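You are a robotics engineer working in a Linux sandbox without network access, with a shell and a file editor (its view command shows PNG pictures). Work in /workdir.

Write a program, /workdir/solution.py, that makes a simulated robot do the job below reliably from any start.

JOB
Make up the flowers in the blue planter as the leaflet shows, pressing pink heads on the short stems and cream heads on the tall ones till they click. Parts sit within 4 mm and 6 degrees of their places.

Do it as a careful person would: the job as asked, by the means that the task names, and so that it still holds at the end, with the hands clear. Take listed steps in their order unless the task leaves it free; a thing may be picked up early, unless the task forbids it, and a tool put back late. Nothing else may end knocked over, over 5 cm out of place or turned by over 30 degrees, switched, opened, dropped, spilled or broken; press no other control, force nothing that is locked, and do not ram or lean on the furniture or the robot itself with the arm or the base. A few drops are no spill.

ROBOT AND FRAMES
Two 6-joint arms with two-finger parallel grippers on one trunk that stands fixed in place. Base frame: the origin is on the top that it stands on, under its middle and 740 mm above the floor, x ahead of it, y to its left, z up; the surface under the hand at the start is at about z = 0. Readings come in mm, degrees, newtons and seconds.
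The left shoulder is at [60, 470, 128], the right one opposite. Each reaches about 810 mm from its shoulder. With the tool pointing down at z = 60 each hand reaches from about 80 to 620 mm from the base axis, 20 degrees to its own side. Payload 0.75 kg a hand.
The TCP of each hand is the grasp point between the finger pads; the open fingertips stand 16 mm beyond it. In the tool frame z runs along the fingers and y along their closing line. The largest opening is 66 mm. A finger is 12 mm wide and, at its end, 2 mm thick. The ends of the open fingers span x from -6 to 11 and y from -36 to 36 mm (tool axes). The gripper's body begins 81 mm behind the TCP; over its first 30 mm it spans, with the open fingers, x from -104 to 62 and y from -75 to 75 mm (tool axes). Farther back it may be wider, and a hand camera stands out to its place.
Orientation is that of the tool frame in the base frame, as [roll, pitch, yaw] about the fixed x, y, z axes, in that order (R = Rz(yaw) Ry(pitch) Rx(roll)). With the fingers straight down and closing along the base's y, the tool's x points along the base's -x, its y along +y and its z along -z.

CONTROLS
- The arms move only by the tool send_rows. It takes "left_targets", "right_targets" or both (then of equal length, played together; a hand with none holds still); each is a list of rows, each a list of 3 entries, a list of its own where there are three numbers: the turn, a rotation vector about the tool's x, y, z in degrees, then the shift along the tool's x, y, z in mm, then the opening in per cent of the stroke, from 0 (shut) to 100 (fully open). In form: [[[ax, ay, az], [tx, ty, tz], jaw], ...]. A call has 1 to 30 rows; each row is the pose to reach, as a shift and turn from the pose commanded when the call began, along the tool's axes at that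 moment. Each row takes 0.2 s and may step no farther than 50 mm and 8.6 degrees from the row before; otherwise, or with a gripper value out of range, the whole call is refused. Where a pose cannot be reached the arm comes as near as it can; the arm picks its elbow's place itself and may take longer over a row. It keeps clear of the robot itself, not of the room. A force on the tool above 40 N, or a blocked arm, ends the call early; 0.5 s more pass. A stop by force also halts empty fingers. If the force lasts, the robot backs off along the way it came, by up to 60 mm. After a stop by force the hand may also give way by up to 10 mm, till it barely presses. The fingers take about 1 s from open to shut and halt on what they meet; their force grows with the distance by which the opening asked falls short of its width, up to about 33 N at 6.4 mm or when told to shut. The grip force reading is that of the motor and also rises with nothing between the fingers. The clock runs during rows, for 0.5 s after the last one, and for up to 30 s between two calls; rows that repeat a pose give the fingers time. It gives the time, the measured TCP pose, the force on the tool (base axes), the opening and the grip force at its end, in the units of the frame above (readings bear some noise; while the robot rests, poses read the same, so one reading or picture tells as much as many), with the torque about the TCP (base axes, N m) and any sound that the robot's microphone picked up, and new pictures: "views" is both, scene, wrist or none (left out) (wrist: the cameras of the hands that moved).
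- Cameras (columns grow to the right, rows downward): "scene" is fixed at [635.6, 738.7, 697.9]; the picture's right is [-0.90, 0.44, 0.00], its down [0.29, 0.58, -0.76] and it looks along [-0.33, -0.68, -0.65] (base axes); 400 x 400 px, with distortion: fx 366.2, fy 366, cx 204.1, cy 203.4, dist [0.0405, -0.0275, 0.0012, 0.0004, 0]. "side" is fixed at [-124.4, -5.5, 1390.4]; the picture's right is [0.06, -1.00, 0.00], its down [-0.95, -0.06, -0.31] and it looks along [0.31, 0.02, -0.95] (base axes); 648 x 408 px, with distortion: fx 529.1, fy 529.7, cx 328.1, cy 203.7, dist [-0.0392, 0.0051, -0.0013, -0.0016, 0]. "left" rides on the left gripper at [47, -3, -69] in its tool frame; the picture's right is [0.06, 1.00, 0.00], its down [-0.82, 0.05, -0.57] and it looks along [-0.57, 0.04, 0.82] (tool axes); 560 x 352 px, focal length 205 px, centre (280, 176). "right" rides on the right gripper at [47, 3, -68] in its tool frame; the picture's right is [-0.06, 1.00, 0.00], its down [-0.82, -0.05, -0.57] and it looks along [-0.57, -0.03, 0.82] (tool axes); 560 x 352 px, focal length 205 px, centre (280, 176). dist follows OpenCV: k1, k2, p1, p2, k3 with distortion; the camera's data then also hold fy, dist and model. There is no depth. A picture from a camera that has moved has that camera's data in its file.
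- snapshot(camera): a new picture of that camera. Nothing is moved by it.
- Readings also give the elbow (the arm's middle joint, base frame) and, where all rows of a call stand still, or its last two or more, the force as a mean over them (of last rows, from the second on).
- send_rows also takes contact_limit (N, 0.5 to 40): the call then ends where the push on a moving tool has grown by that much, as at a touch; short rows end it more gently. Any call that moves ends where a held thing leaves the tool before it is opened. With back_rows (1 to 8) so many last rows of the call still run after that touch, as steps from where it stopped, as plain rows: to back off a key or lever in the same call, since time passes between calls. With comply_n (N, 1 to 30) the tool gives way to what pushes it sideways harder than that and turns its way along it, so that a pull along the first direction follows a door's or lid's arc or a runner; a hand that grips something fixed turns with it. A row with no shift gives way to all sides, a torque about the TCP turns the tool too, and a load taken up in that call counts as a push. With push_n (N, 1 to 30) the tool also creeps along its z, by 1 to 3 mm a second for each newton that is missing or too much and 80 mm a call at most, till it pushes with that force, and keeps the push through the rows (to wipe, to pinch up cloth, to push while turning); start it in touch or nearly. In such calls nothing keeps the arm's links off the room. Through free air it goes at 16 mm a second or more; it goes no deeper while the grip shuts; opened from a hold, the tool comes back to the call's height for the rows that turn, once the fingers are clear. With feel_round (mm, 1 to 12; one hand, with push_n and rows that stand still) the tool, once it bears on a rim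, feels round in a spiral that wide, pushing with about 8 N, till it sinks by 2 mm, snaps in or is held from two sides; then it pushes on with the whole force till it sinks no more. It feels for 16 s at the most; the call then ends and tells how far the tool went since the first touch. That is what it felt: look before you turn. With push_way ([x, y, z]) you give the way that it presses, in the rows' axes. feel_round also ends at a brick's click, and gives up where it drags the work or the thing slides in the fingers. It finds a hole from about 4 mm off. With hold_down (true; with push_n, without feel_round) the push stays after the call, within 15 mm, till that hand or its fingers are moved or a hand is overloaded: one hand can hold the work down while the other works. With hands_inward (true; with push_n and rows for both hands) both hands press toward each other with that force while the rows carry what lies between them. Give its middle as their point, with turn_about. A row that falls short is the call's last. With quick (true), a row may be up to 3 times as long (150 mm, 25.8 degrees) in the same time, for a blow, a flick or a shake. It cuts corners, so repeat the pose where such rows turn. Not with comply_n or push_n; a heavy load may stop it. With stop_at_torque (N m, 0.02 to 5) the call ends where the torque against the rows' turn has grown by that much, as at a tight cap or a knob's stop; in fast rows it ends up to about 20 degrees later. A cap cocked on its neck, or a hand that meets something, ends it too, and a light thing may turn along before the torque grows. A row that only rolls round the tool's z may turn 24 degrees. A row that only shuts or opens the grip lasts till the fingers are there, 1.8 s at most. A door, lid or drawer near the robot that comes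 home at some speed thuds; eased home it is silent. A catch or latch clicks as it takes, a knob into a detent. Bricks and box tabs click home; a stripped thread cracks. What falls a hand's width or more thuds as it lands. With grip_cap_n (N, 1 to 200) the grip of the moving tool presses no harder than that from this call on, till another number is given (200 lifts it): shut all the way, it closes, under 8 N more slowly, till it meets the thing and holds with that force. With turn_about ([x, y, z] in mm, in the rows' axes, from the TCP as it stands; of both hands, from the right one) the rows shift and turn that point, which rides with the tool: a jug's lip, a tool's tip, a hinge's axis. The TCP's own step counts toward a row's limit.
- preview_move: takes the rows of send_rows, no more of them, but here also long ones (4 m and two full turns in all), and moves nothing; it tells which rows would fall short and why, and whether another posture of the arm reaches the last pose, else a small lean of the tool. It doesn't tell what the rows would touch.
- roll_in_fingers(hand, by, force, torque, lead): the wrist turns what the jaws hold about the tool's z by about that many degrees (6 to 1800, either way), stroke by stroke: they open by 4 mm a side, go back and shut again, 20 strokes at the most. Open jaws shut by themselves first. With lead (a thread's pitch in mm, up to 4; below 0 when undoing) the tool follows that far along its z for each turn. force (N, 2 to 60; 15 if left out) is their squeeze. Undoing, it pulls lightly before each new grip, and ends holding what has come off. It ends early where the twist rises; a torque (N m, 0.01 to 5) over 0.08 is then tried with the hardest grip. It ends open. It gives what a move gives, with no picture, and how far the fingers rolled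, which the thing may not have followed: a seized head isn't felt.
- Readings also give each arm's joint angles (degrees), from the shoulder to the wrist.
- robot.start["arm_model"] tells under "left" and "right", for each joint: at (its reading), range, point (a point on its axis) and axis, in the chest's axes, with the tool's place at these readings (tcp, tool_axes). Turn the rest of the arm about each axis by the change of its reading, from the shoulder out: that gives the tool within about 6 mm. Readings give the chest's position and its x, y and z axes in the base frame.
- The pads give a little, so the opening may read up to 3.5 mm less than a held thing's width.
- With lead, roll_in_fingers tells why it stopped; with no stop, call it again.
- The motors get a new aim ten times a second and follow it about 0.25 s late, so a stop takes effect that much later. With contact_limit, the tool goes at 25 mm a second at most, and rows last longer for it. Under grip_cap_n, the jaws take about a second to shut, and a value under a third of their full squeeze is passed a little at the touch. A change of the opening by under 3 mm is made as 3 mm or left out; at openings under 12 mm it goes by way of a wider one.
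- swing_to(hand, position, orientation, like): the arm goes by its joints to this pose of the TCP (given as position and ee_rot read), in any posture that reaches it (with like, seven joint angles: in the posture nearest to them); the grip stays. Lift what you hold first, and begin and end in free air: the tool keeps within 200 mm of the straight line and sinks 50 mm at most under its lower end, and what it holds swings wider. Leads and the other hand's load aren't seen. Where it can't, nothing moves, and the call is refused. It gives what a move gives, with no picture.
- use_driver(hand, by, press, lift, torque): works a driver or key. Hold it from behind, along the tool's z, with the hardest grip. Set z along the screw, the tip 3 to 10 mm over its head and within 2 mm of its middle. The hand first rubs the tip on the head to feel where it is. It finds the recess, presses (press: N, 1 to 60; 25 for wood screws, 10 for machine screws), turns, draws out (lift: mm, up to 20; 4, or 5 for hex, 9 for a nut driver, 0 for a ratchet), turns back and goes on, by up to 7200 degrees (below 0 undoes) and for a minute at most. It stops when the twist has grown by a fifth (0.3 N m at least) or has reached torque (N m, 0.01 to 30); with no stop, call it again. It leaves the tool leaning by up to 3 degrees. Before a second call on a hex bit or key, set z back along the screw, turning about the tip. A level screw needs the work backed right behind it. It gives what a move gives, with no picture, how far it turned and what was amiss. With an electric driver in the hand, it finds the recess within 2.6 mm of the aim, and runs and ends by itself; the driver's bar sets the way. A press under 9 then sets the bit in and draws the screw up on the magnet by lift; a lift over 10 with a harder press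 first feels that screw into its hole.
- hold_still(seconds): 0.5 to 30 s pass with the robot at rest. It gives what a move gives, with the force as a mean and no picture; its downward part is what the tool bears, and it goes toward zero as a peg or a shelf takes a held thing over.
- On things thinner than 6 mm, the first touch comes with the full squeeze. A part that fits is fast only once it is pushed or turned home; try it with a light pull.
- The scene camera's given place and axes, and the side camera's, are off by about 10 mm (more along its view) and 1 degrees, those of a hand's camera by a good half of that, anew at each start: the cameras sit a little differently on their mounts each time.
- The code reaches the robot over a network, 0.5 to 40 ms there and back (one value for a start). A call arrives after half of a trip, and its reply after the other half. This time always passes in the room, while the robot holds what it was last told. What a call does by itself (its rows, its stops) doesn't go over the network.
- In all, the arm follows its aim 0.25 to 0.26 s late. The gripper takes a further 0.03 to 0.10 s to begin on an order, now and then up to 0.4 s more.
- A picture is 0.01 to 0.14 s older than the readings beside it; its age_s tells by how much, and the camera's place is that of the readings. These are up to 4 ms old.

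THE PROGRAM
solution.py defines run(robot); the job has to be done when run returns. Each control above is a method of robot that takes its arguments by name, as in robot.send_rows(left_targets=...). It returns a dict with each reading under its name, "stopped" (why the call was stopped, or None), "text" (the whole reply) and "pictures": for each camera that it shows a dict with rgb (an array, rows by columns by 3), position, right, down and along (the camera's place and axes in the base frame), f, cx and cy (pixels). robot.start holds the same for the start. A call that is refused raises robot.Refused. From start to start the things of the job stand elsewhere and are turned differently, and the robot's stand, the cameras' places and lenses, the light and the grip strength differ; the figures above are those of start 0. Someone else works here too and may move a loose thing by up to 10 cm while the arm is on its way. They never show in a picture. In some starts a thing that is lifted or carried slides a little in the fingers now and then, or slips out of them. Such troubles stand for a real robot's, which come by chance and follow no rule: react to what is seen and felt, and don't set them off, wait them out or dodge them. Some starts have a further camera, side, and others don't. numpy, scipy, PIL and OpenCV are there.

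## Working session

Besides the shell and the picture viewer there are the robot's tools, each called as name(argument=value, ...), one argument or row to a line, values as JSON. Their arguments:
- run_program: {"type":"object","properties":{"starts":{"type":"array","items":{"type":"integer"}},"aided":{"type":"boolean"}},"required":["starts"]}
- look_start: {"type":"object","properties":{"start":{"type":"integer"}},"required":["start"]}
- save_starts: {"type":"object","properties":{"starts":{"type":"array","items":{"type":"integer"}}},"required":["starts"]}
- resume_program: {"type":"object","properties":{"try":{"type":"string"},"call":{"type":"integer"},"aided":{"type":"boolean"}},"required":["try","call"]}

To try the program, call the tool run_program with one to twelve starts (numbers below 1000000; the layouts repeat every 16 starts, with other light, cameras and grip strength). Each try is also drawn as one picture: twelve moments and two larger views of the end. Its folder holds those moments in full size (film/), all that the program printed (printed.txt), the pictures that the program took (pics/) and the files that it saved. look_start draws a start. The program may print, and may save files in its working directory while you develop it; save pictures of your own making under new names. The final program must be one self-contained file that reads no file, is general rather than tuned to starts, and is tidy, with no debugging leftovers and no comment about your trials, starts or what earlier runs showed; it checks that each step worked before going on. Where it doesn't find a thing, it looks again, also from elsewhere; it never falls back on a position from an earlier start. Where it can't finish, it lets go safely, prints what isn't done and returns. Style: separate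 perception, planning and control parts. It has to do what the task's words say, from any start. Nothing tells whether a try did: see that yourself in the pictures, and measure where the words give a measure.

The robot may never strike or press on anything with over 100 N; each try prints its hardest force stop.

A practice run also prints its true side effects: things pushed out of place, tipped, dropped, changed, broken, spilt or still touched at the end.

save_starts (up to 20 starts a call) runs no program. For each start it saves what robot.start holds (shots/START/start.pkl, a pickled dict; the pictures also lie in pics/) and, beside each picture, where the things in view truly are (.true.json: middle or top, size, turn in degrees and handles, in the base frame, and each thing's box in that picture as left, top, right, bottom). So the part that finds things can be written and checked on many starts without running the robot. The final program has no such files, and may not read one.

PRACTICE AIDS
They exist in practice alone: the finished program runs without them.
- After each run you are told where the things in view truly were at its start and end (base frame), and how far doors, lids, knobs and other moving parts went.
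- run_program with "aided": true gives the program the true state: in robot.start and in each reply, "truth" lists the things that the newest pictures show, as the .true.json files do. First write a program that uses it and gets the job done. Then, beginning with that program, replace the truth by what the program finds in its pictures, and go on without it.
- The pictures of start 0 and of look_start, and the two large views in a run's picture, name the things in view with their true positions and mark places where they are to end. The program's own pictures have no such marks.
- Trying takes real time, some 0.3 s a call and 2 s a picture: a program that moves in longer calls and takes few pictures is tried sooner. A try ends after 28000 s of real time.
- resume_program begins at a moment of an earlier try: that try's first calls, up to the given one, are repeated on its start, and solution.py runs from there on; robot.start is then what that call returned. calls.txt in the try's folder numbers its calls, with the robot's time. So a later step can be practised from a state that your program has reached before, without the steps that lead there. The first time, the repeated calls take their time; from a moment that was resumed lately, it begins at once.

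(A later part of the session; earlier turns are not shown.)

```bash
cd /workdir && ls -la . src dev && wc -l src/*.py && cat src/header.txt && cat src/a_geom.py src/b_parts.py
```

```text
.:
total 172
drwxr-xr-x 10 agent agent   4096 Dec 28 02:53 .
drwxr-xr-x 22 root  root    4096 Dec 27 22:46 ..
-rw-r--r--  1 agent agent     36 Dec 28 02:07 .gitignore
drwxr-xr-x  4 agent agent   4096 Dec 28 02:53 bak
drwxr-xr-x  4 agent agent   4096 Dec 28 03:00 dev
-rw-r--r--  1 agent agent 113544 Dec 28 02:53 final.py
drwxr-xr-x  2 agent agent   4096 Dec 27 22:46 pics
drwxr-xr-x 47 agent agent   4096 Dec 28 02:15 runs
drwxr-xr-x 18 agent agent   4096 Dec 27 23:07 shots
-rw-r--r--  1 agent agent    144 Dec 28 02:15 solution.py
drwxr-xr-x  3 agent agent   4096 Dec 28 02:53 src
drwxr-xr-x  3 agent agent   4096 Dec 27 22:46 start0
-rw-r--r--  1 agent agent    313 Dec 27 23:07 up.py
drwxr-xr-x  2 agent agent   4096 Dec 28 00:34 v

dev:
total 236
drwxr-xr-x  4 agent agent 4096 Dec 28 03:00 .
drwxr-xr-x 10 agent agent 4096 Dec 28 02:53 ..
drwxr-xr-x  2 agent agent 4096 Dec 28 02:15 __pycache__
-rw-r--r--  1 agent agent 4314 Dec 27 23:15 ba0.py
-rw-r--r--  1 agent agent 2451 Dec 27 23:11 basic.py
-rw-r--r--  1 agent agent  975 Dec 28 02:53 build.py
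-rw-r--r--  1 agent agent 4736 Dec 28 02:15 devlog.py
-rw-r--r--  1 agent agent  332 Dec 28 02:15 ed.py
-rw-r--r--  1 agent agent 2668 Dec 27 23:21 fit0.py
-rw-r--r--  1 agent agent 2555 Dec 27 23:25 fit1.py
-rw-r--r--  1 agent agent 2159 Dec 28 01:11 headx.py
-rw-r--r--  1 agent agent 1910 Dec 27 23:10 kin.py
-rw-r--r--  1 agent agent  797 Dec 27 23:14 mont.py
-rw-r--r--  1 agent agent  566 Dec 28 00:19 pics.py
-rw-r--r--  1 agent agent 1171 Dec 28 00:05 plot.py
-rw-r--r--  1 agent agent  549 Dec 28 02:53 pp.py
drwxr-xr-x  2 agent agent 4096 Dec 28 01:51 rooms
-rw-r--r--  1 agent agent  577 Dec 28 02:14 sh.py
-rwxr-xr-x  1 agent agent  319 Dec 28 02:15 sm.sh
-rw-r--r--  1 agent agent 3862 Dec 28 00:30 survey_opt.py
-rw-r--r--  1 agent agent 1059 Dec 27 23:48 t1.py
-rw-r--r--  1 agent agent 2166 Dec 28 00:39 t10.py
-rw-r--r--  1 agent agent  809 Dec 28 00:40 t11.py
-rw-r--r--  1 agent agent  583 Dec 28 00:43 t12.py
-rw-r--r--  1 agent agent  518 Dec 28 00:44 t13.py
-rw-r--r--  1 agent agent  697 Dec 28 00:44 t14.py
-rw-r--r--  1 agent agent 1459 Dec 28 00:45 t15.py
-rw-r--r--  1 agent agent 1194 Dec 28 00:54 t16.py
-rw-r--r--  1 agent agent 1132 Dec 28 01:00 t17.py
-rw-r--r--  1 agent agent  651 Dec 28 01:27 t18.py
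-rw-r--r--  1 agent agent 2861 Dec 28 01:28 t19.py
-rw-r--r--  1 agent agent 2946 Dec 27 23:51 t2.py
-rw-r--r--  1 agent agent 1191 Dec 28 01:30 t20.py
-rw-r--r--  1 agent agent 1485 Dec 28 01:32 t21.py
-rw-r--r--  1 agent agent  553 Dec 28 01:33 t22.py
-rw-r--r--  1 agent agent 1514 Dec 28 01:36 t23.py
-rw-r--r--  1 agent agent  824 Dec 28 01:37 t24.py
-rw-r--r--  1 agent agent 1164 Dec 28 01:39 t25.py
-rw-r--r--  1 agent agent  931 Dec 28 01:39 t26.py
-rw-r--r--  1 agent agent  846 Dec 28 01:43 t27.py
-rw-r--r--  1 agent agent 1143 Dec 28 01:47 t28.py
-rw-r--r--  1 agent agent 1854 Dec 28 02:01 t29.py
-rw-r--r--  1 agent agent  658 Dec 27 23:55 t3.py
-rw-r--r--  1 agent agent 1897 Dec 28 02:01 t30.py
-rw-r--r--  1 agent agent 1227 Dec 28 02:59 t31.py
-rw-r--r--  1 agent agent 1053 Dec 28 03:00 t32.py
-rw-r--r--  1 agent agent  626 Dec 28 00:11 t4.py
-rw-r--r--  1 agent agent  194 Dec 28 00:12 t5.py
-rw-r--r--  1 agent agent 2204 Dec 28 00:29 t6.py
-rw-r--r--  1 agent agent 1086 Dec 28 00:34 t7.py
-rw-r--r--  1 agent agent  591 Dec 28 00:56 t8.py
-rw-r--r--  1 agent agent  684 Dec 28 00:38 t9.py
-rw-r--r--  1 agent agent 5041 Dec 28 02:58 tools.py
-rw-r--r--  1 agent agent 5769 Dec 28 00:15 xp.py
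-rw-r--r--  1 agent agent 1912 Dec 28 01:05 xq.py

src:
total 160
drwxr-xr-x  3 agent agent  4096 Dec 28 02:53 .
drwxr-xr-x 10 agent agent  4096 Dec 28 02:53 ..
drwxr-xr-x  2 agent agent  4096 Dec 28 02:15 __pycache__
-rw-r--r--  1 agent agent 12316 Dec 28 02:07 a_geom.py
-rw-r--r--  1 agent agent  5230 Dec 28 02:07 b_parts.py
-rw-r--r--  1 agent agent  8486 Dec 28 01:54 c_calib.py
-rw-r--r--  1 agent agent  9626 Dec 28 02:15 d_fit.py
-rw-r--r--  1 agent agent 15738 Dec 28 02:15 e_find.py
-rw-r--r--  1 agent agent  9173 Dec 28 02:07 f_room.py
-rw-r--r--  1 agent agent 20657 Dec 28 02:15 g_plan.py
-rw-r--r--  1 agent agent  8237 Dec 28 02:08 h_arm.py
-rw-r--r--  1 agent agent   421 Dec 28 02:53 header.txt
-rw-r--r--  1 agent agent  8007 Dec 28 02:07 i_rig.py
-rw-r--r--  1 agent agent 12578 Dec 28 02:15 j_skills.py
-rw-r--r--  1 agent agent  5924 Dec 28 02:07 k_job.py
   294 src/a_geom.py
   119 src/b_parts.py
   176 src/c_calib.py
   176 src/d_fit.py
   277 src/e_find.py
   177 src/f_room.py
   354 src/g_plan.py
   194 src/h_arm.py
   155 src/i_rig.py
   252 src/j_skills.py
   123 src/k_job.py
  2297 total
"""Makes up the flowers in the blue planter as the leaflet shows.

The hand cameras first sweep the table; their pictures calibrate both arms and show where the parts
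and the obstacles are. Each part is then picked up by one hand and led into its place while the other
hand's camera watches. The file goes from geometry and the parts' shapes through perception and
planning to control, and ends with the job's steps.
"""
import functools
import itertools

import cv2
import numpy as np
from scipy import ndimage
from scipy.optimize import least_squares
from scipy.sparse import coo_matrix
from scipy.sparse.csgraph import connected_components, dijkstra
from scipy.spatial import cKDTree
from scipy.spatial.distance import cdist
from scipy.spatial.transform import Rotation
from devlog import log, show  # dev

# ======================================================================================
# Geometry and kinematics (mm, radians; a pose is a 4 x 4 matrix)
# ======================================================================================

DEG = np.pi / 180
EX, EY, UP = np.eye(3)
SIDE = {'left': 1.0, 'right': -1.0}
OTHER = {'left': 'right', 'right': 'left'}
JOINT_LOW = np.array([-170, -100, 27, -171, -102, -171]) * DEG
JOINT_HIGH = np.array([170, 67, 170, 171, 123, 171]) * DEG
ELBOW_OFFSET, LINK, WRIST_TO_TCP = 60.0, 300.0, 200.0
FULL_OPENING, PAD_MIDDLE = 66.0, 3.0


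def norm(v):
    return np.linalg.norm(v, axis=-1)


def unit(v):
    v = np.asarray(v, float)
    return v / np.maximum(norm(v), 1e-12)[..., None]


def axis_turn(axis, angle):
    """Rotation matrices about a base axis (0, 1 or 2), for one angle or an array of them."""
    angle = np.asarray(angle, float)
    out = np.zeros(angle.shape + (3, 3))
    i, j = (axis + 1) % 3, (axis + 2) % 3
    out[..., axis, axis] = 1
    out[..., i, i] = out[..., j, j] = np.cos(angle)
    out[..., j, i] = np.sin(angle)
    out[..., i, j] = -out[..., j, i]
    return out


def turn(rotvec):
    return Rotation.from_rotvec(rotvec).as_matrix()


def turn_vector(matrix):
    return Rotation.from_matrix(matrix).as_rotvec()


def turn_between(a, b):
    """The shortest rotation that takes direction a to direction b."""
    a, b = unit(a), unit(b)
    axis = np.cross(a, b)
    angle = np.arctan2(norm(axis), a @ b)
    return turn(angle * unit(axis if norm(axis) > 1e-9 else np.cross(a, np.eye(3)[np.abs(a).argmin()])))


def pose(position=(0, 0, 0), rotation=np.eye(3)):
    position, rotation = np.asarray(position, float), np.asarray(rotation, float)
    out = np.zeros(np.broadcast_shapes(position.shape[:-1], rotation.shape[:-2]) + (4, 4))
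    out[..., :3, :3], out[..., :3, 3], out[..., 3, 3] = rotation, position, 1
    return out


def inverse(t):
    back = np.swapaxes(t[..., :3, :3], -1, -2)
    return pose(-(back @ t[..., :3, 3:])[..., 0], back)


def carry(t, points):
    """Points given in the frame t, as seen from the frame that t is given in."""
    points = np.asarray(points, float)
    if points.ndim == 1:
        return t[..., :3, :3] @ points + t[..., :3, 3]
    return points @ np.swapaxes(t[..., :3, :3], -1, -2) + t[..., None, :3, 3]


def shifted(t, by):
    out = t.copy()
    out[..., :3, 3] += by
    return out


def pose_gap(a, b):
    return norm(a[:3, 3] - b[:3, 3]), norm(turn_vector(a[:3, :3].T @ b[:3, :3]))


def pose_line(a, b, step, turn_step=6 * DEG):
    """Poses along the straight way from a (left out) to b."""
    far, angle = pose_gap(a, b)
    count = max(1, int(np.ceil(max(far / step, angle / turn_step))))
    share = np.arange(1, count + 1)[:, None] / count
    spin = turn_vector(a[:3, :3].T @ b[:3, :3])
    return pose(a[:3, 3] + share * (b[:3, 3] - a[:3, 3]), a[:3, :3] @ turn(share * spin))


def heading(angle):
    angle = np.asarray(angle, float)
    return np.stack([np.cos(angle), np.sin(angle), 0 * angle], -1)


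def bearing(v):
    return np.arctan2(v[..., 1], v[..., 0])


def wrap(angle, period=2 * np.pi):
    return (angle + period / 2) % period - period / 2


def tool_axes(azimuth, tilt, roll=0.0):
    """Fingers leaning by tilt from straight down toward azimuth; at roll 0 the camera is under them."""
    return axis_turn(2, azimuth) @ axis_turn(1, np.pi - np.asarray(tilt)) @ axis_turn(2, roll)


def upright_frame(position, axis):
    """A frame with its z along the axis and its y level."""
    axis = np.asarray(axis, float)
    return pose(position, axis_turn(2, bearing(axis)) @ axis_turn(1, np.arctan2(norm(axis[:2]), axis[2])))


def lattice(low, high, step):
    return np.stack(np.meshgrid(*[np.arange(a, b + 1e-6, step) for a, b in zip(low, high)], indexing='ij'), -1)


def sphere_directions(count):
    z = 1 - (np.arange(count) + 0.5) * 2 / count
    return heading(np.arange(count) * 2.39996) * np.sqrt(1 - z ** 2)[:, None] + z[:, None] * UP


class Solid:
    """A box, given by its middle frame and half sizes, swollen by a radius."""

    def __init__(self, frame, half, radius=0.0):
        self.frame, self.half, self.radius = frame, np.array(half, float), radius
        reach = np.abs(frame[:3, :3]) @ self.half + radius
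        self.low, self.high = frame[:3, 3] - reach, frame[:3, 3] + reach

    def distance(self, points):
        out = np.abs((points - self.frame[:3, 3]) @ self.frame[:3, :3]) - self.half
        return norm(np.maximum(out, 0)) + np.minimum(out.max(-1), 0) - self.radius


class Balls:
    """A solid made of balls."""

    def __init__(self, centres, radii):
        self.centres, self.radii = centres, radii
        self.low, self.high = (centres - radii[:, None]).min(0), (centres + radii[:, None]).max(0)

    def distance(self, points):
        return (cdist(points, self.centres) - self.radii).min(1)


def clearance(solids, points, horizon):
    """Each point's distance from the nearest solid, but no more than the horizon."""
    flat = points.reshape(-1, 3)
    gaps, columns = np.full(len(flat), float(horizon)), np.ascontiguousarray(flat.T)
    for solid in solids:
        near = np.flatnonzero((columns[2] < solid.high[2] + horizon) & (columns[1] < solid.high[1] + horizon)
                              & (columns[1] > solid.low[1] - horizon))
        near = near[(columns[0, near] > solid.low[0] - horizon) & (columns[0, near] < solid.high[0] + horizon)]
        if len(near):
            gaps[near] = np.minimum(gaps[near], solid.distance(flat[near]))
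    return gaps.reshape(points.shape[:-1])


def in_sight(eye, points, screens, margin=0.5):
    """Whether the lines from the points to the eye pass all the screens by a margin."""
    toward = eye - points
    along = np.minimum(3 + margin + 170 * np.linspace(0, 1.3, 50) ** 1.5, norm(toward)[..., None] - 15)
    return clearance(screens, points[..., None, :] + along[..., None] * unit(toward)[..., None, :], margin).min(-1) >= margin


def shoulder(hand):
    return np.array([60.0, 470.0 * SIDE[hand], 128.0])


def arm_frames(hand, q):
    """The frames of the upper arm (at the shoulder), the forearm (at the elbow), the wrist and the tool."""
    q = np.asarray(q, float)
    upper = axis_turn(2, q[..., 0]) @ axis_turn(1, q[..., 1])
    fore = upper @ axis_turn(1, q[..., 2])
    rolled = fore @ axis_turn(2, q[..., 3])
    tool = rolled @ axis_turn(1, q[..., 4]) @ axis_turn(2, q[..., 5])
    elbow = shoulder(hand) + upper @ np.array([ELBOW_OFFSET, 0, LINK])
    wrist = elbow + LINK * fore[..., 2]
    return (pose(shoulder(hand), upper), pose(elbow, fore), pose(wrist, rolled),
            pose(wrist + WRIST_TO_TCP * tool[..., 2], tool))


def forward(hand, q):
    return arm_frames(hand, q)[3]


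def joints_for(hand, t, flip=False):
    """Joint angles for tool poses, with the wrist bent either way; the arm is stretched toward what is too far."""
    to_wrist = t[..., :3, 3] - WRIST_TO_TCP * t[..., :3, 2] - shoulder(hand)
    far, upper, skew = norm(to_wrist), np.hypot(ELBOW_OFFSET, LINK), np.arctan2(ELBOW_OFFSET, LINK)
    bend = np.arccos(np.clip((far ** 2 - upper ** 2 - LINK ** 2) / (2 * upper * LINK), -1, 1))
    lean = (np.arctan2(norm(to_wrist[..., :2]), to_wrist[..., 2])
            - np.arctan2(LINK * np.sin(bend), upper + LINK * np.cos(bend)))
    azimuth = bearing(to_wrist)
    rest = np.swapaxes(axis_turn(2, azimuth) @ axis_turn(1, lean + bend), -1, -2) @ t[..., :3, :3]
    sign = np.where(flip, -1.0, 1.0)
    return np.stack([azimuth, lean - skew, bend + skew,
                     np.arctan2(sign * rest[..., 1, 2], sign * rest[..., 0, 2]),
                     sign * np.arccos(np.clip(rest[..., 2, 2], -1, 1)),
                     np.arctan2(sign * rest[..., 2, 1], -sign * rest[..., 2, 0])], -1)


def read_pose(reply, hand):
    return pose(reply[hand + '_position'], Rotation.from_euler('xyz', reply[hand + '_ee_rot'], True).as_matrix())


def read_joints(reply, hand):
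    """The joint angles; they are worked out from the pose where possible, as that is read more finely."""
    mirror = -SIDE[hand]
    coarse = np.array(reply[hand + '_joint angles'])[[0, 1, 3, 4, 5, 6]] * DEG * [mirror, 1, 1, mirror, 1, mirror]
    fine = joints_for(hand, read_pose(reply, hand), coarse[4] < 0)
    return fine if np.abs(fine - coarse).max() < 2 * DEG else coarse


# Cross-sections of a finger: z, lowest x, highest x, and its two faces' distances from the pad.
FINGER = np.array([[13.5, -3, 9, 0, 3], [9, -4, 9, 0, 4], [4, -5, 10, 0, 5.5], [-2, -7, 11, 0, 8],
                   [-9, -10, 12, 0, 11], [-17, -13, 14, 1, 15], [-27, -17, 17, 1, 20],
                   [-39, -21, 22, 2, 25], [-53, -27, 28, 3, 30], [-67, -24, 24, 3, 32]])
# Balls (x, y, z, radius) that cover the gripper's body, the forearm and the upper arm.
PALM = np.array([[x, y, -90, 19] for x in (-6, 7) for y in range(-60, 61, 20)]
                + [[-24, 0, -98, 21], [32, 0, -90, 14], [50, 0, -84, 15], [-92, 3, -120, 34], [-55, 0, -122, 25],
                   [-22, 0, -122, 24], [0, 0, -130, 24], [0, 0, -162, 31], [0, 0, -200, 44]], float)
FOREARM = np.array([[0, 0, z, 40] for z in range(0, 280, 38)], float)
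UPPER_ARM = np.array([[0, 0, z, 42] for z in range(60, 301, 40)] + [[45, 0, 300, 48]], float)


def finger_balls(opening):
    balls = []
    for z, low, high, inner, outer in FINGER:
        radius = (outer - inner) / 2
        for x in np.linspace(low + radius, high - radius, 3 if z > -20 else 2 + (z < -45)):
            balls += [[x, side * (opening / 2 + inner + radius), z, radius * 1.12] for side in (-1, 1)]
    return np.array(balls)


FINGER_BALLS = len(finger_balls(0))
HAND_BALLS = FINGER_BALLS + len(PALM)
ARM_BALLS = HAND_BALLS + len(FOREARM) + len(UPPER_ARM)
NO_LOAD = np.zeros((0, 4))


class ArmModel:
    """An arm as it truly is: it differs from its readings by joint zeros, its camera's seat and its footing."""

    SPREAD = np.r_[np.array([1.2, 0.4, 0.5, 3.2, 1.8, 3.0]) * DEG,
                   [5.0] * 3, [0.7 * DEG] * 3, [2.0] * 3, [0.3 * DEG] * 2]

    def __init__(self, hand, start):
        picture = start['pictures'][hand]
        camera = pose(picture['position'], np.array([picture['right'], picture['down'], picture['along']]).T)
        self.hand, self.given_mount = hand, inverse(read_pose(start, hand)) @ camera
        self.table_colour = np.ones(3)
        self.set_errors(0 * self.SPREAD)

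    def set_errors(self, errors):
        self.zeros, lean = errors[:6], turn(np.r_[errors[15:], 0])
        self.footing = pose(errors[12:15] + shoulder(self.hand) - lean @ shoulder(self.hand), lean)
        self.mount = pose(self.given_mount[:3, 3] + errors[6:9], turn(errors[9:12]) @ self.given_mount[:3, :3])

    def tool(self, q):
        return self.footing @ forward(self.hand, q + self.zeros)

    def joints(self, t, flip):
        """The readings at which the tool has these poses; NaN where out of reach."""
        q = wrap(joints_for(self.hand, inverse(self.footing) @ t, flip) - self.zeros)
        return np.where(np.all((q > JOINT_LOW) & (q < JOINT_HIGH), -1)[..., None], q, np.nan)

    def balls(self, q, opening, load=NO_LOAD):
        """Centres and radii of balls that cover the arm: fingers first, the load (tool frame) last."""
        upper, fore, _, tool = arm_frames(self.hand, q + self.zeros)
        groups = ((tool, finger_balls(opening)), (tool, PALM), (fore, FOREARM), (upper, UPPER_ARM), (tool, load))
        return (np.concatenate([carry(self.footing @ frame, balls[:, :3]) for frame, balls in groups], -2),
                np.concatenate([balls[:, 3] for _, balls in groups]))

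    def solids(self, q, opening, load=NO_LOAD):
        centres, radii = self.balls(q, opening, load)
        cuts = [FINGER_BALLS, HAND_BALLS, HAND_BALLS + len(FOREARM), ARM_BALLS]
        return [Balls(*group) for group in zip(np.split(centres, cuts), np.split(radii, cuts)) if len(group[1])]
from a_geom import *
# ======================================================================================
# The parts. Each one's frame has its origin at the foot and its z toward the top.
# ======================================================================================

PLANTER_SIZE = np.array([272.0, 74.0, 44.0])
BLOCK_SIZE = np.array([256.0, 58.0, 50.0])
PLANTER_FLOOR = 8.0
FRONT_HOLES = np.array([[x, -16.0, 0] for x in range(-105, 106, 35)])
BACK_HOLES = np.array([[x, 16.0, 0] for x in range(-105, 106, 70)])
HOLES = np.vstack([FRONT_HOLES, BACK_HOLES])
LENGTH = {'planter': 44.0, 'block': 50.0, 'sprig': 122.0, 'short stem': 134.0, 'tall stem': 181.0,
          'pink head': 40.0, 'cream head': 40.0}
STEM_RADIUS, PEG_LENGTH, BARE_STALK = 3.5, 10.0, 66.0
BOWL_HEIGHT, BOWL_RADIUS = 26.0, 21.0


class Piece:
    """A convex piece of a part. Its colour names what sets its outline off; a mark is seen only from above."""

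    def __init__(self, corners, colour, mark=False):
        self.corners, self.colour, self.mark = np.array(corners, float), colour, mark


def lathe(profile, colour, mark=False, at=(0, 0, 0)):
    """A round piece, from (height, radius) pairs."""
    ring = heading(np.arange(20) * np.pi / 10)
    return Piece(np.vstack([at + z * UP + radius * ring for z, radius in profile]), colour, mark)


def slab(size, profile, rounding, colour):
    """A box with round upright edges, from (height, inset) pairs."""
    arcs = [(np.sign(heading(start + 45 * DEG)), heading(start + np.linspace(0, 90, 4) * DEG))
            for start in np.arange(4) * 90 * DEG]
    return Piece(np.vstack([corner * (size / 2 - rounding) + (rounding - inset) * arc + z * UP
                            for z, inset in profile for corner, arc in arcs]), colour)


def stem_shape(length):
    return [lathe([(0, 2.8), (1.5, STEM_RADIUS), (length - PEG_LENGTH, STEM_RADIUS)], 'green'),
            lathe([(length - PEG_LENGTH, 2.2), (length - 1, 2.2), (length, 1.5)], 'green')]


def head_shape(colour):
    return [lathe([(0, 7), (11, 7)], 'green'), lathe([(37.5, 3.3)], 'yellow', True),
            lathe([(12, 12), (16, 17.2), (21, 20.4), (BOWL_HEIGHT, BOWL_RADIUS), (33, 18.5), (38, 12)], colour)]


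SHAPES = {
    'planter': [slab(PLANTER_SIZE, [(0, 2), (2, 0), (39.5, 0), (41.5, 2)], 8, 'blue')],
    'block': [slab(BLOCK_SIZE, [(0, 0), (49, 0), (50, 1)], 1.5, 'oak')]
    + [lathe([(BLOCK_SIZE[2], 3.3)], 'dark', True, hole) for hole in HOLES],
    'sprig': [lathe([(0, 2.8), (1.5, STEM_RADIUS), (BARE_STALK + 10, STEM_RADIUS)], 'green'),
              lathe([(BARE_STALK, 4), (88, 21), (108, 21), (122, 8)], None)],
    'short stem': stem_shape(LENGTH['short stem']),
    'tall stem': stem_shape(LENGTH['tall stem']),
    'pink head': head_shape('pink'),
    'cream head': head_shape('cream'),
}

# Swollen boxes (middle, half sizes, radius) that fill each part.
BULK = {
    'planter': [((0, 0, 4), (133, 34, 1), 3)] + [((0, y, 22), (133, 1, 19), 3) for y in (-33, 33)]
    + [((x, 0, 22), (1, 34, 19), 3) for x in (-132, 132)],
    'block': [((0, 0, 25), (124, 25, 21), 4)],
    'sprig': [((0, 0, 40), (0, 0, 36.5), 3.5), ((0, 0, 84), (0, 0, 0), 14), ((0, 0, 100), (0, 0, 0), 23)],
    **{kind: [((0, 0, LENGTH[kind] / 2), (0, 0, LENGTH[kind] / 2 - 3.5), 3.5)] for kind in ('short stem', 'tall stem')},
    **{kind: [((0, 0, 7), (0, 0, 0), 7), ((0, 0, 23), (0, 0, 0), 20)] for kind in ('pink head', 'cream head')},
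}


def family(kind):
    return kind.split()[-1]


class Thing:
    """A part, where it is believed to be, and whether it has been fitted into its place."""

    def __init__(self, kind, frame):
        self.kind, self.frame, self.fitted = kind, frame, False

    @property
    def axis(self):
        return self.frame[:3, 2]

    def at(self, height):
        """The point on its axis so far from its foot."""
        return self.frame[:3, 3] + height * self.axis

    @property
    def middle(self):
        return self.at(LENGTH[self.kind] / 2)

    @property
    def corners(self):
        return carry(self.frame, np.vstack([piece.corners for piece in SHAPES[self.kind]]))

    def settled(self):
        """Puts right what can't be: a head at rest that leans a little, a part that reaches into the table."""
        if 'head' in self.kind and abs(self.axis[2]) > 0.96:
            axis = UP * np.sign(self.axis[2])
            self.frame = upright_frame(self.at(BOWL_HEIGHT) - BOWL_HEIGHT * axis, axis)
        self.frame = shifted(self.frame, max(0, -self.corners[:, 2].min()) * UP)
        return self

    def same_as(self, other):
        """Whether both take up the same space."""
        return family(self.kind) == family(other.kind) and norm(self.middle - other.middle) < 25

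    def solids(self):
        return [Solid(self.frame @ pose(middle), half, radius) for middle, half, radius in BULK[self.kind]]

    def balls(self):
        """Balls (x, y, z, radius) that fill it."""
        balls = []
        for middle, half, radius in BULK[self.kind]:
            spans = [np.linspace(-h, h, 1 + int(np.ceil(h / 8))) for h in half]
            balls += [[*carry(self.frame, np.add(middle, spot)), radius] for spot in itertools.product(*spans)]
        return np.array(balls)
```

```bash
cd /workdir && cat src/c_calib.py src/d_fit.py
```

```text
from b_parts import *
# ======================================================================================
# Perception: cameras and their calibration
# ======================================================================================


class View:
    """A picture of a hand camera with the readings that go with it."""

    def __init__(self, models, hand, reply):
        picture = reply['pictures'][hand]
        self.models, self.model, self.hand = models, models[hand], hand
        self.openings = {name: reply[name + '_width'] for name in SIDE}
        self.joints = {name: read_joints(reply, name) for name in SIDE}
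        self.rgb = np.ascontiguousarray(picture['rgb'])
        self.focal = float(picture['f'])
        self.centre = np.array([picture['cx'], picture['cy']], float) - 0.5
        self.height, self.width = self.rgb.shape[:2]
        self.cache = {}
        self.update()

    def update(self):
        self.tool = self.model.tool(self.joints[self.hand])
        self.camera = self.tool @ self.model.mount

    @property
    def eye(self):
        return self.camera[:3, 3]

    def project(self, points):
        """Pixels and depths of points in the base frame."""
        local = (np.asarray(points, float) - self.eye) @ self.camera[:3, :3]
        depth = local[..., 2]
        return self.centre + self.focal * local[..., :2] / np.maximum(depth, 1e-3)[..., None], depth

    def local_rays(self, pixels):
        flat = (np.asarray(pixels, float) - self.centre) / self.focal
        return np.concatenate([flat, np.ones_like(flat[..., :1])], -1)

    def rays(self, pixels):
        return unit(self.local_rays(pixels) @ self.camera[:3, :3].T)

    def on_level(self, pixels, z):
        """Where the pixels' rays meet the level z; far away if they point upward."""
        rays = self.rays(pixels)
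        return self.eye + rays * ((z - self.eye[2]) / np.minimum(rays[..., 2], -1e-3))[..., None]


def meet(eyes, rays):
    """The point nearest to several rays."""
    across = np.eye(3) - rays[..., :, None] * rays[..., None, :]
    return np.linalg.solve(across.sum(-3) + 1e-9 * np.eye(3), (across @ eyes[..., None]).sum(-3))[..., 0]


def features(view):
    if 'features' not in view.cache:
        grey = cv2.cvtColor(view.rgb, cv2.COLOR_RGB2GRAY)
        sift = cv2.SIFT_create(nfeatures=900, contrastThreshold=0.012, enable_precise_upscale=True)
        points, words = sift.detectAndCompute(grey, None)
        if words is None:
            points, words = [], np.zeros((0, 128), np.float32)
        pixels = np.array([p.pt for p in points]).reshape(-1, 2)
        view.cache['features'] = pixels, np.sqrt(words / np.maximum(words.sum(1, keepdims=True), 1))
    return view.cache['features']


def match(a, b):
    """Index pairs of features that are each other's clear best match."""
    (pixels_a, words_a), (pixels_b, words_b) = features(a), features(b)
    if min(len(words_a), len(words_b)) < 3:
        return np.zeros((0, 2), int)
    alike = words_a @ words_b.T
    best = alike.argmax(1)
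    apart = 1 - np.partition(alike, -2, axis=1)[:, -2:]
    good = (apart[:, 1] < 0.62 * apart[:, 0]) & (alike.argmax(0)[best] == np.arange(len(best)))
    on_fingers = (a.hand == b.hand) & (norm(pixels_a - pixels_b[best]) < 6)
    return np.c_[np.arange(len(best)), best][good & ~on_fingers]


class Calibration:
    """Fits both arms' errors so that features seen in several pictures agree on where they are."""

    def __init__(self, models, views):
        self.models, self.views = models, views
        self.spread = np.tile(ArmModel.SPREAD, len(models))
        counts = [len(features(v)[0]) for v in views]
        first = np.r_[0, np.cumsum(counts)]
        self.owner = np.repeat(np.arange(len(views)), counts)
        self.local = np.vstack([v.local_rays(features(v)[0]) for v in views])
        self.pairs = np.vstack([match(views[i], views[j]) + first[[i, j]]
                                for i, j in itertools.combinations(range(len(views)), 2)])
        self.points, self.miss = np.zeros((0, 3)), np.inf

    def cameras(self, x):
        for model, errors in zip(self.models, np.split(x * self.spread, len(self.models))):
            model.set_errors(errors)
        for view in self.views:
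            view.update()
        return np.array([v.camera for v in self.views])

    def nudged_cameras(self, x):
        nudged = [self.cameras(x + step) for step in 1e-3 * np.eye(len(x))]
        return nudged, self.cameras(x)

    def pair_misses(self, cameras):
        """How many pixels each matched pair lies off its epipolar plane."""
        rays = unit(np.einsum('nij,nj->ni', cameras[self.owner, :3, :3], self.local))
        a, b = self.pairs.T
        base = unit(cameras[self.owner[a], :3, 3] - cameras[self.owner[b], :3, 3])
        plane_a, plane_b = np.cross(base, rays[a]), np.cross(base, rays[b])
        return self.views[0].focal * (plane_a * rays[b]).sum(1) / np.hypot(norm(plane_a), norm(plane_b) + 0.02)

    def fit_pairs(self):
        x = np.zeros(len(self.spread))
        for scale in (10, 8, 5, 3, 2, 1.2, 0.8, 0.6):
            nudged, cameras = self.nudged_cameras(x)
            miss = self.pair_misses(cameras)
            slope = np.stack([(self.pair_misses(c) - miss) / 1e-3 for c in nudged], 1)
            weight = 1 / (1 + (miss / scale) ** 2) ** 2 / (2 * scale) ** 2
            x -= np.linalg.solve(slope.T @ (slope * weight[:, None]) + np.eye(len(x)), slope.T @ (weight * miss) + x)
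        return x, np.abs(self.pair_misses(self.cameras(x))) < 1.0

    def tracks(self, good, cameras):
        """Chains the good pairs into tracks; gives their features, each one's track, and the points."""
        links = self.pairs[good]
        label = np.arange(len(self.owner))
        for _ in range(8):
            low = label[links].min(1)
            np.minimum.at(label, links[:, 0], low)
            np.minimum.at(label, links[:, 1], low)
        seen, track, points = [], [], []
        for name in np.flatnonzero(np.bincount(label) >= 3):
            members = np.flatnonzero(label == name)
            at = cameras[self.owner[members]]
            rays = unit(np.einsum('nij,nj->ni', at[:, :3, :3], self.local[members]))
            point = meet(at[:, :3, 3], rays)
            toward = point - at[:, :3, 3]
            near = (norm(unit(toward) - rays) < 0.012) & (norm(toward) > 60) & (norm(toward) < 1200)
            if near.sum() >= 3 and (rays[near] @ rays[near].T).min() < np.cos(10 * DEG):
                seen += list(members[near])
                track += [len(points)] * near.sum()
                points.append(point)
        return np.array(seen, int), np.array(track, int), np.array(points)

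    def fit(self):
        """Runs the fit; true if enough features agree."""
        x, good = self.fit_pairs()
        seen, track, points = self.tracks(good, self.cameras(x))
        if len(points) < 60:
            return False

        def misses(cameras, places):
            at = cameras[self.owner[seen]]
            local = np.einsum('nji,nj->ni', at[:, :3, :3], places[track] - at[:, :3, 3])
            return self.views[0].focal * (local[:, :2] / local[:, 2:] - self.local[seen, :2])

        for _ in range(5):
            nudged, cameras = self.nudged_cameras(x)
            miss = misses(cameras, points)
            weight = (1 / np.sqrt(1 + (norm(miss) / 0.5) ** 2) / 0.8)[:, None, None]
            by_x = weight * np.stack([(misses(c, points) - miss) / 1e-3 for c in nudged], -1)
            by_point = weight * np.stack([(misses(cameras, points + 0.01 * e) - miss) / 0.01 for e in np.eye(3)], -1)
            pulled = weight * miss[..., None]
            own = np.zeros((len(points), 3, 4 + len(x)))
            np.add.at(own, track, np.swapaxes(by_point, 1, 2) @ np.concatenate([by_point, pulled, by_x], -1))
            solved = np.linalg.solve(own[..., :3] + 1e-6 * np.eye(3), own[..., 3:])
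            flat = by_x.reshape(-1, len(x))
            taken = np.einsum('nki,nkj->ij', own[..., 4:], solved)
            step = -np.linalg.solve(flat.T @ flat - taken[:, 1:] + np.eye(len(x)),
                                    flat.T @ pulled.ravel() - taken[:, 0] + x)
            x += step
            points -= solved[..., 0] + solved[..., 1:] @ step
        miss = norm(misses(self.cameras(x), points))
        self.points = points[np.bincount(track, miss) / np.bincount(track) < 0.7]
        self.miss = float(np.median(miss))
        return self.miss < 1.0
from c_calib import *
# ======================================================================================
# Perception: colours, and fitting a part's outline to pictures
# ======================================================================================


def ramp(value, low, high):
    return np.clip((value - low) / (high - low), 0, 1)


def sample(image, pixels):
    """The image's values at a table of pixels; zero outside it."""
    return cv2.remap(image, pixels.astype(np.float32), None, cv2.INTER_LINEAR)


def clear_mask(view):
    """One where the camera sees past its own fingers, else zero."""
    if 'clear' not in view.cache:
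        mask = np.ones((view.height, view.width), np.uint8)
        for side in (-1, 1):
            cuts = [[[x, side * (view.openings[view.hand] / 2 + y), z] for x in (low, high) for y in (inner, outer)]
                    for z, low, high, inner, outer in np.vstack([[16.5, -3, 9, 0, 2], FINGER])]
            pixels = view.project(carry(view.tool, cuts))[0].astype(np.int32)
            for pair in zip(pixels, pixels[1:]):
                cv2.fillConvexPoly(mask, cv2.convexHull(np.vstack(pair)), 0)
        view.cache['clear'] = cv2.erode(mask, np.ones((3, 3), np.uint8), borderValue=0).astype(np.float32)
    return view.cache['clear']


def measure_table_colour(views):
    """The median colour of the work area, which is mostly bare table, in one camera's pictures."""
    spots = np.stack(np.meshgrid(np.arange(0, 520, 13), np.arange(-520, 520, 13), 0), -1)[:, :, 0]
    seen = []
    for view in views:
        pixels = view.project(spots)[0]
        seen.append(sample(view.rgb, pixels)[sample(clear_mask(view), pixels) == 1])
    return np.maximum(np.median(np.vstack(seen), 0), 1)


def tints(view):
    """Brightness, greenness and coolness of each pixel, all relative to the table."""
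    if 'tints' not in view.cache:
        smooth = cv2.GaussianBlur(view.rgb.astype(np.float32), (0, 0), 0.6)
        red, green, blue = cv2.split(np.log(smooth / view.model.table_colour.astype(np.float32) + 0.06))
        view.cache['tints'] = green, 1.45 * green - red - 0.45 * blue, blue - 0.55 * green - 0.45 * red
    return view.cache['tints']


def standing_out(light):
    """How much brighter or darker each pixel is than its wider surroundings."""
    small = np.clip(128 + 64 * light[::4, ::4], 0, 255).astype(np.uint8)
    return light - (cv2.resize(cv2.medianBlur(small, 25), light.shape[::-1]) - np.float32(128)) / 64


COLOURS = {
    'green': lambda light, green, cool: np.clip(green / 0.4, -0.1, 1.3),
    'stalk': lambda light, green, cool: ramp(green, 0.08, 0.2) * ramp(green - 0.8 * cool, 0.14, 0.28),
    'leaf': lambda light, green, cool: ramp(green, 0.07, 0.14) * ramp(0.8 * cool - green, -0.4, -0.22),
    'yellow': lambda light, green, cool: ramp(green, 0.08, 0.2) * np.minimum(np.exp(light), 1.3),
    'pink': lambda light, green, cool: ramp(-green, 0.08, 0.4),
    'cream': lambda light, green, cool: ramp(np.abs(standing_out(light) + 0.05), 0.12, 0.3) * ramp(green, -0.3, -0.15),
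    'blue': lambda light, green, cool: ramp(cool, 0.2, 0.4) * ramp(light, -1.6, -1.2),
    'oak': lambda light, green, cool: ramp(-cool, 0.04, 0.16) * ramp(-np.abs(green), -0.2, -0.1),
    'dark': lambda light, green, cool: ramp(cv2.dilate(light, np.ones((9, 9))) - light, 0.15, 1.0),
}


def colour_map(view, colour):
    if colour not in view.cache:
        view.cache[colour] = COLOURS[colour](*tints(view))
    return view.cache[colour]


def outline(view, frame, shape, above=-np.inf, screens=(), spacing=2.0):
    """For each coloured piece: points of its visible outline, their pixels and outward normals."""
    hulls = []
    for piece in shape:
        corners = carry(frame, piece.corners)
        pixels, depth = view.project(corners)
        facing = unit(view.eye - corners.mean(0)) @ frame[:3, 2]
        if piece.colour is None and depth.min() <= 15 < depth.max():
            return
        if depth.min() > 15 and (facing > 0.35 or not piece.mark):
            order = cv2.convexHull(pixels.astype(np.float32), returnPoints=False)[:, 0]
            sides = pixels[np.roll(order, -1)] - pixels[order]
            hulls.append((piece, corners[order], pixels[order], depth[order], sides,
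                          unit(sides)[:, ::-1] * [1, -1], norm(corners.mean(0) - view.eye)))
    for piece, corners, pixels, depth, sides, normals, distance in hulls:
        if piece.colour is None:
            continue
        reached = np.r_[0, np.cumsum(norm(sides))]
        at = np.linspace(0, reached[-1], int(np.clip(reached[-1] / spacing, 8, 160)), endpoint=False) + 1e-3
        k = np.searchsorted(reached[1:-1], at)
        share = ((at - reached[k]) / norm(sides)[k])[:, None]
        spots, after = pixels[k] + share * sides[k], (k + 1) % len(pixels)
        share = share / (share + (1 - share) * (depth[after] / depth[k])[:, None])
        points = corners[k] + share * (corners[after] - corners[k])
        shown = (sample(clear_mask(view), spots[None])[0] == 1) & (points[:, 2] > above)
        for other, _, its_pixels, _, _, its_normals, its_distance in hulls:
            hides = other.colour in (piece.colour, None) or its_distance < distance or other.colour == 'green'
            if hides and other is not piece and not other.mark and not piece.mark:
                shown &= ((spots[:, None] - its_pixels) * its_normals).sum(2).max(1) > 1
        if screens and shown.any():
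            shown[shown] = in_sight(view.eye, points[shown], screens)
        if shown.any():
            yield piece, points[shown], spots[shown], normals[k][shown]


def find_edges(view, colour, pixels, normals, reach):
    """How far along each normal the colour ends, and how clearly (0 to 1)."""
    steps = np.arange(-np.ceil(reach) - 2, np.ceil(reach) + 2.1, 0.5)
    line = pixels[:, None] + steps[:, None] * normals[:, None]
    amount, clear = sample(colour_map(view, colour), line), sample(clear_mask(view), line)
    drop = np.clip(amount[:, :-6] - amount[:, 6:], 0, 1) * (clear[:, :-6] * clear[:, 6:] == 1)
    rgb = sample(view.rgb, line).astype(float)
    change, steps = norm(rgb[:, 4:-2] - rgb[:, 2:-4]), steps[3:-3]
    best = (drop * np.sqrt(change) / (1 + (steps / reach) ** 2)).argmax(1)
    near = (np.abs(steps - steps[best, None]) < 1.1) * (change ** 3 + 1e-6)
    return near @ steps / near.sum(1), ramp(drop[np.arange(len(best)), best], 0.15, 0.5)


class Fit:
    """A part's frame, fitted so that its outline lies on the edges in the pictures.

    spread tells how far it may shift (mm) and turn (degrees) about the pivot, along the given axes.
    With a carrier (a function of the view) the frame is one relative to what that gives.
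    Only what lies above the given level, and behind none of the screens (solids), counts.
    """

    def __init__(self, shape, frame, views, spread, pivot=(0, 0, 0), axes=np.eye(3), carrier=None,
                 above=-np.inf, screens=()):
        self.shape, self.views, self.carrier = shape, views, carrier or (lambda view: np.eye(4))
        self.screens = screens
        self.first, self.axes, self.pivot, self.above = frame, axes, carry(frame, pivot), above
        self.spread = np.array(spread, float) * [1, 1, 1, DEG, DEG, DEG]
        self.frame, self.moved = frame, np.zeros(6)
        self.agreement, self.count, self.doubt = 0.0, 0, np.diag(self.spread ** 2)

    def run(self, reach=6.0):
        """Edges are first sought within reach (mm), then ever nearer."""
        while True:
            self.step(reach)
            if reach < 0.8:
                return self
            reach *= 0.55

    def step(self, reach):
        rows, misses, weights, hits = [], [], [], []
        for view in self.views:
            base = self.carrier(view)
            axes, pivot = base[:3, :3] @ self.axes, carry(base, self.pivot + self.axes @ self.moved[:3])
            for piece, points, pixels, normals in outline(view, base @ self.frame, self.shape, self.above, self.screens):
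                depth = view.project(points)[1]
                span = np.clip(reach * view.focal / depth.mean(), 1.5, 30)
                miss, clearness = find_edges(view, piece.colour, pixels, normals, span)
                away = -(normals * (pixels - view.centre)).sum(1)
                slope = np.c_[view.focal * normals, away] / depth[:, None] @ view.camera[:3, :3].T
                rows.append(np.c_[slope @ axes, np.cross(points - pivot, slope) @ axes] * self.spread)
                misses.append(miss)
                weights.append(clearness / (1 + (1.6 * miss / span) ** 2) ** 2 / (0.7 * span) ** 2)
                hits.append(clearness * (np.abs(miss) < 1.5))
        if not rows:
            return
        rows, misses, weights, hits = map(np.concatenate, (rows, misses, weights, hits))
        firmness = rows.T @ (rows * weights[:, None]) + np.eye(6)
        self.moved += self.spread * np.linalg.solve(firmness, rows.T @ (weights * misses) - self.moved / self.spread)
        spin = turn(self.axes @ self.moved[3:])
        self.frame = pose(self.pivot + self.axes @ self.moved[:3] - spin @ self.pivot, spin) @ self.first
        self.agreement, self.count = hits.mean(), hits.sum()
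        self.doubt = np.linalg.inv(firmness) * np.outer(self.spread, self.spread)

    def doubt_at(self, point):
        """The covariance of a point of the part, along the axes that its frame is given in."""
        lever = carry(self.frame, point) - self.pivot - self.axes @ self.moved[:3]
        slope = np.c_[self.axes, np.cross(self.axes.T, lever).T]
        return slope @ self.doubt @ slope.T
```

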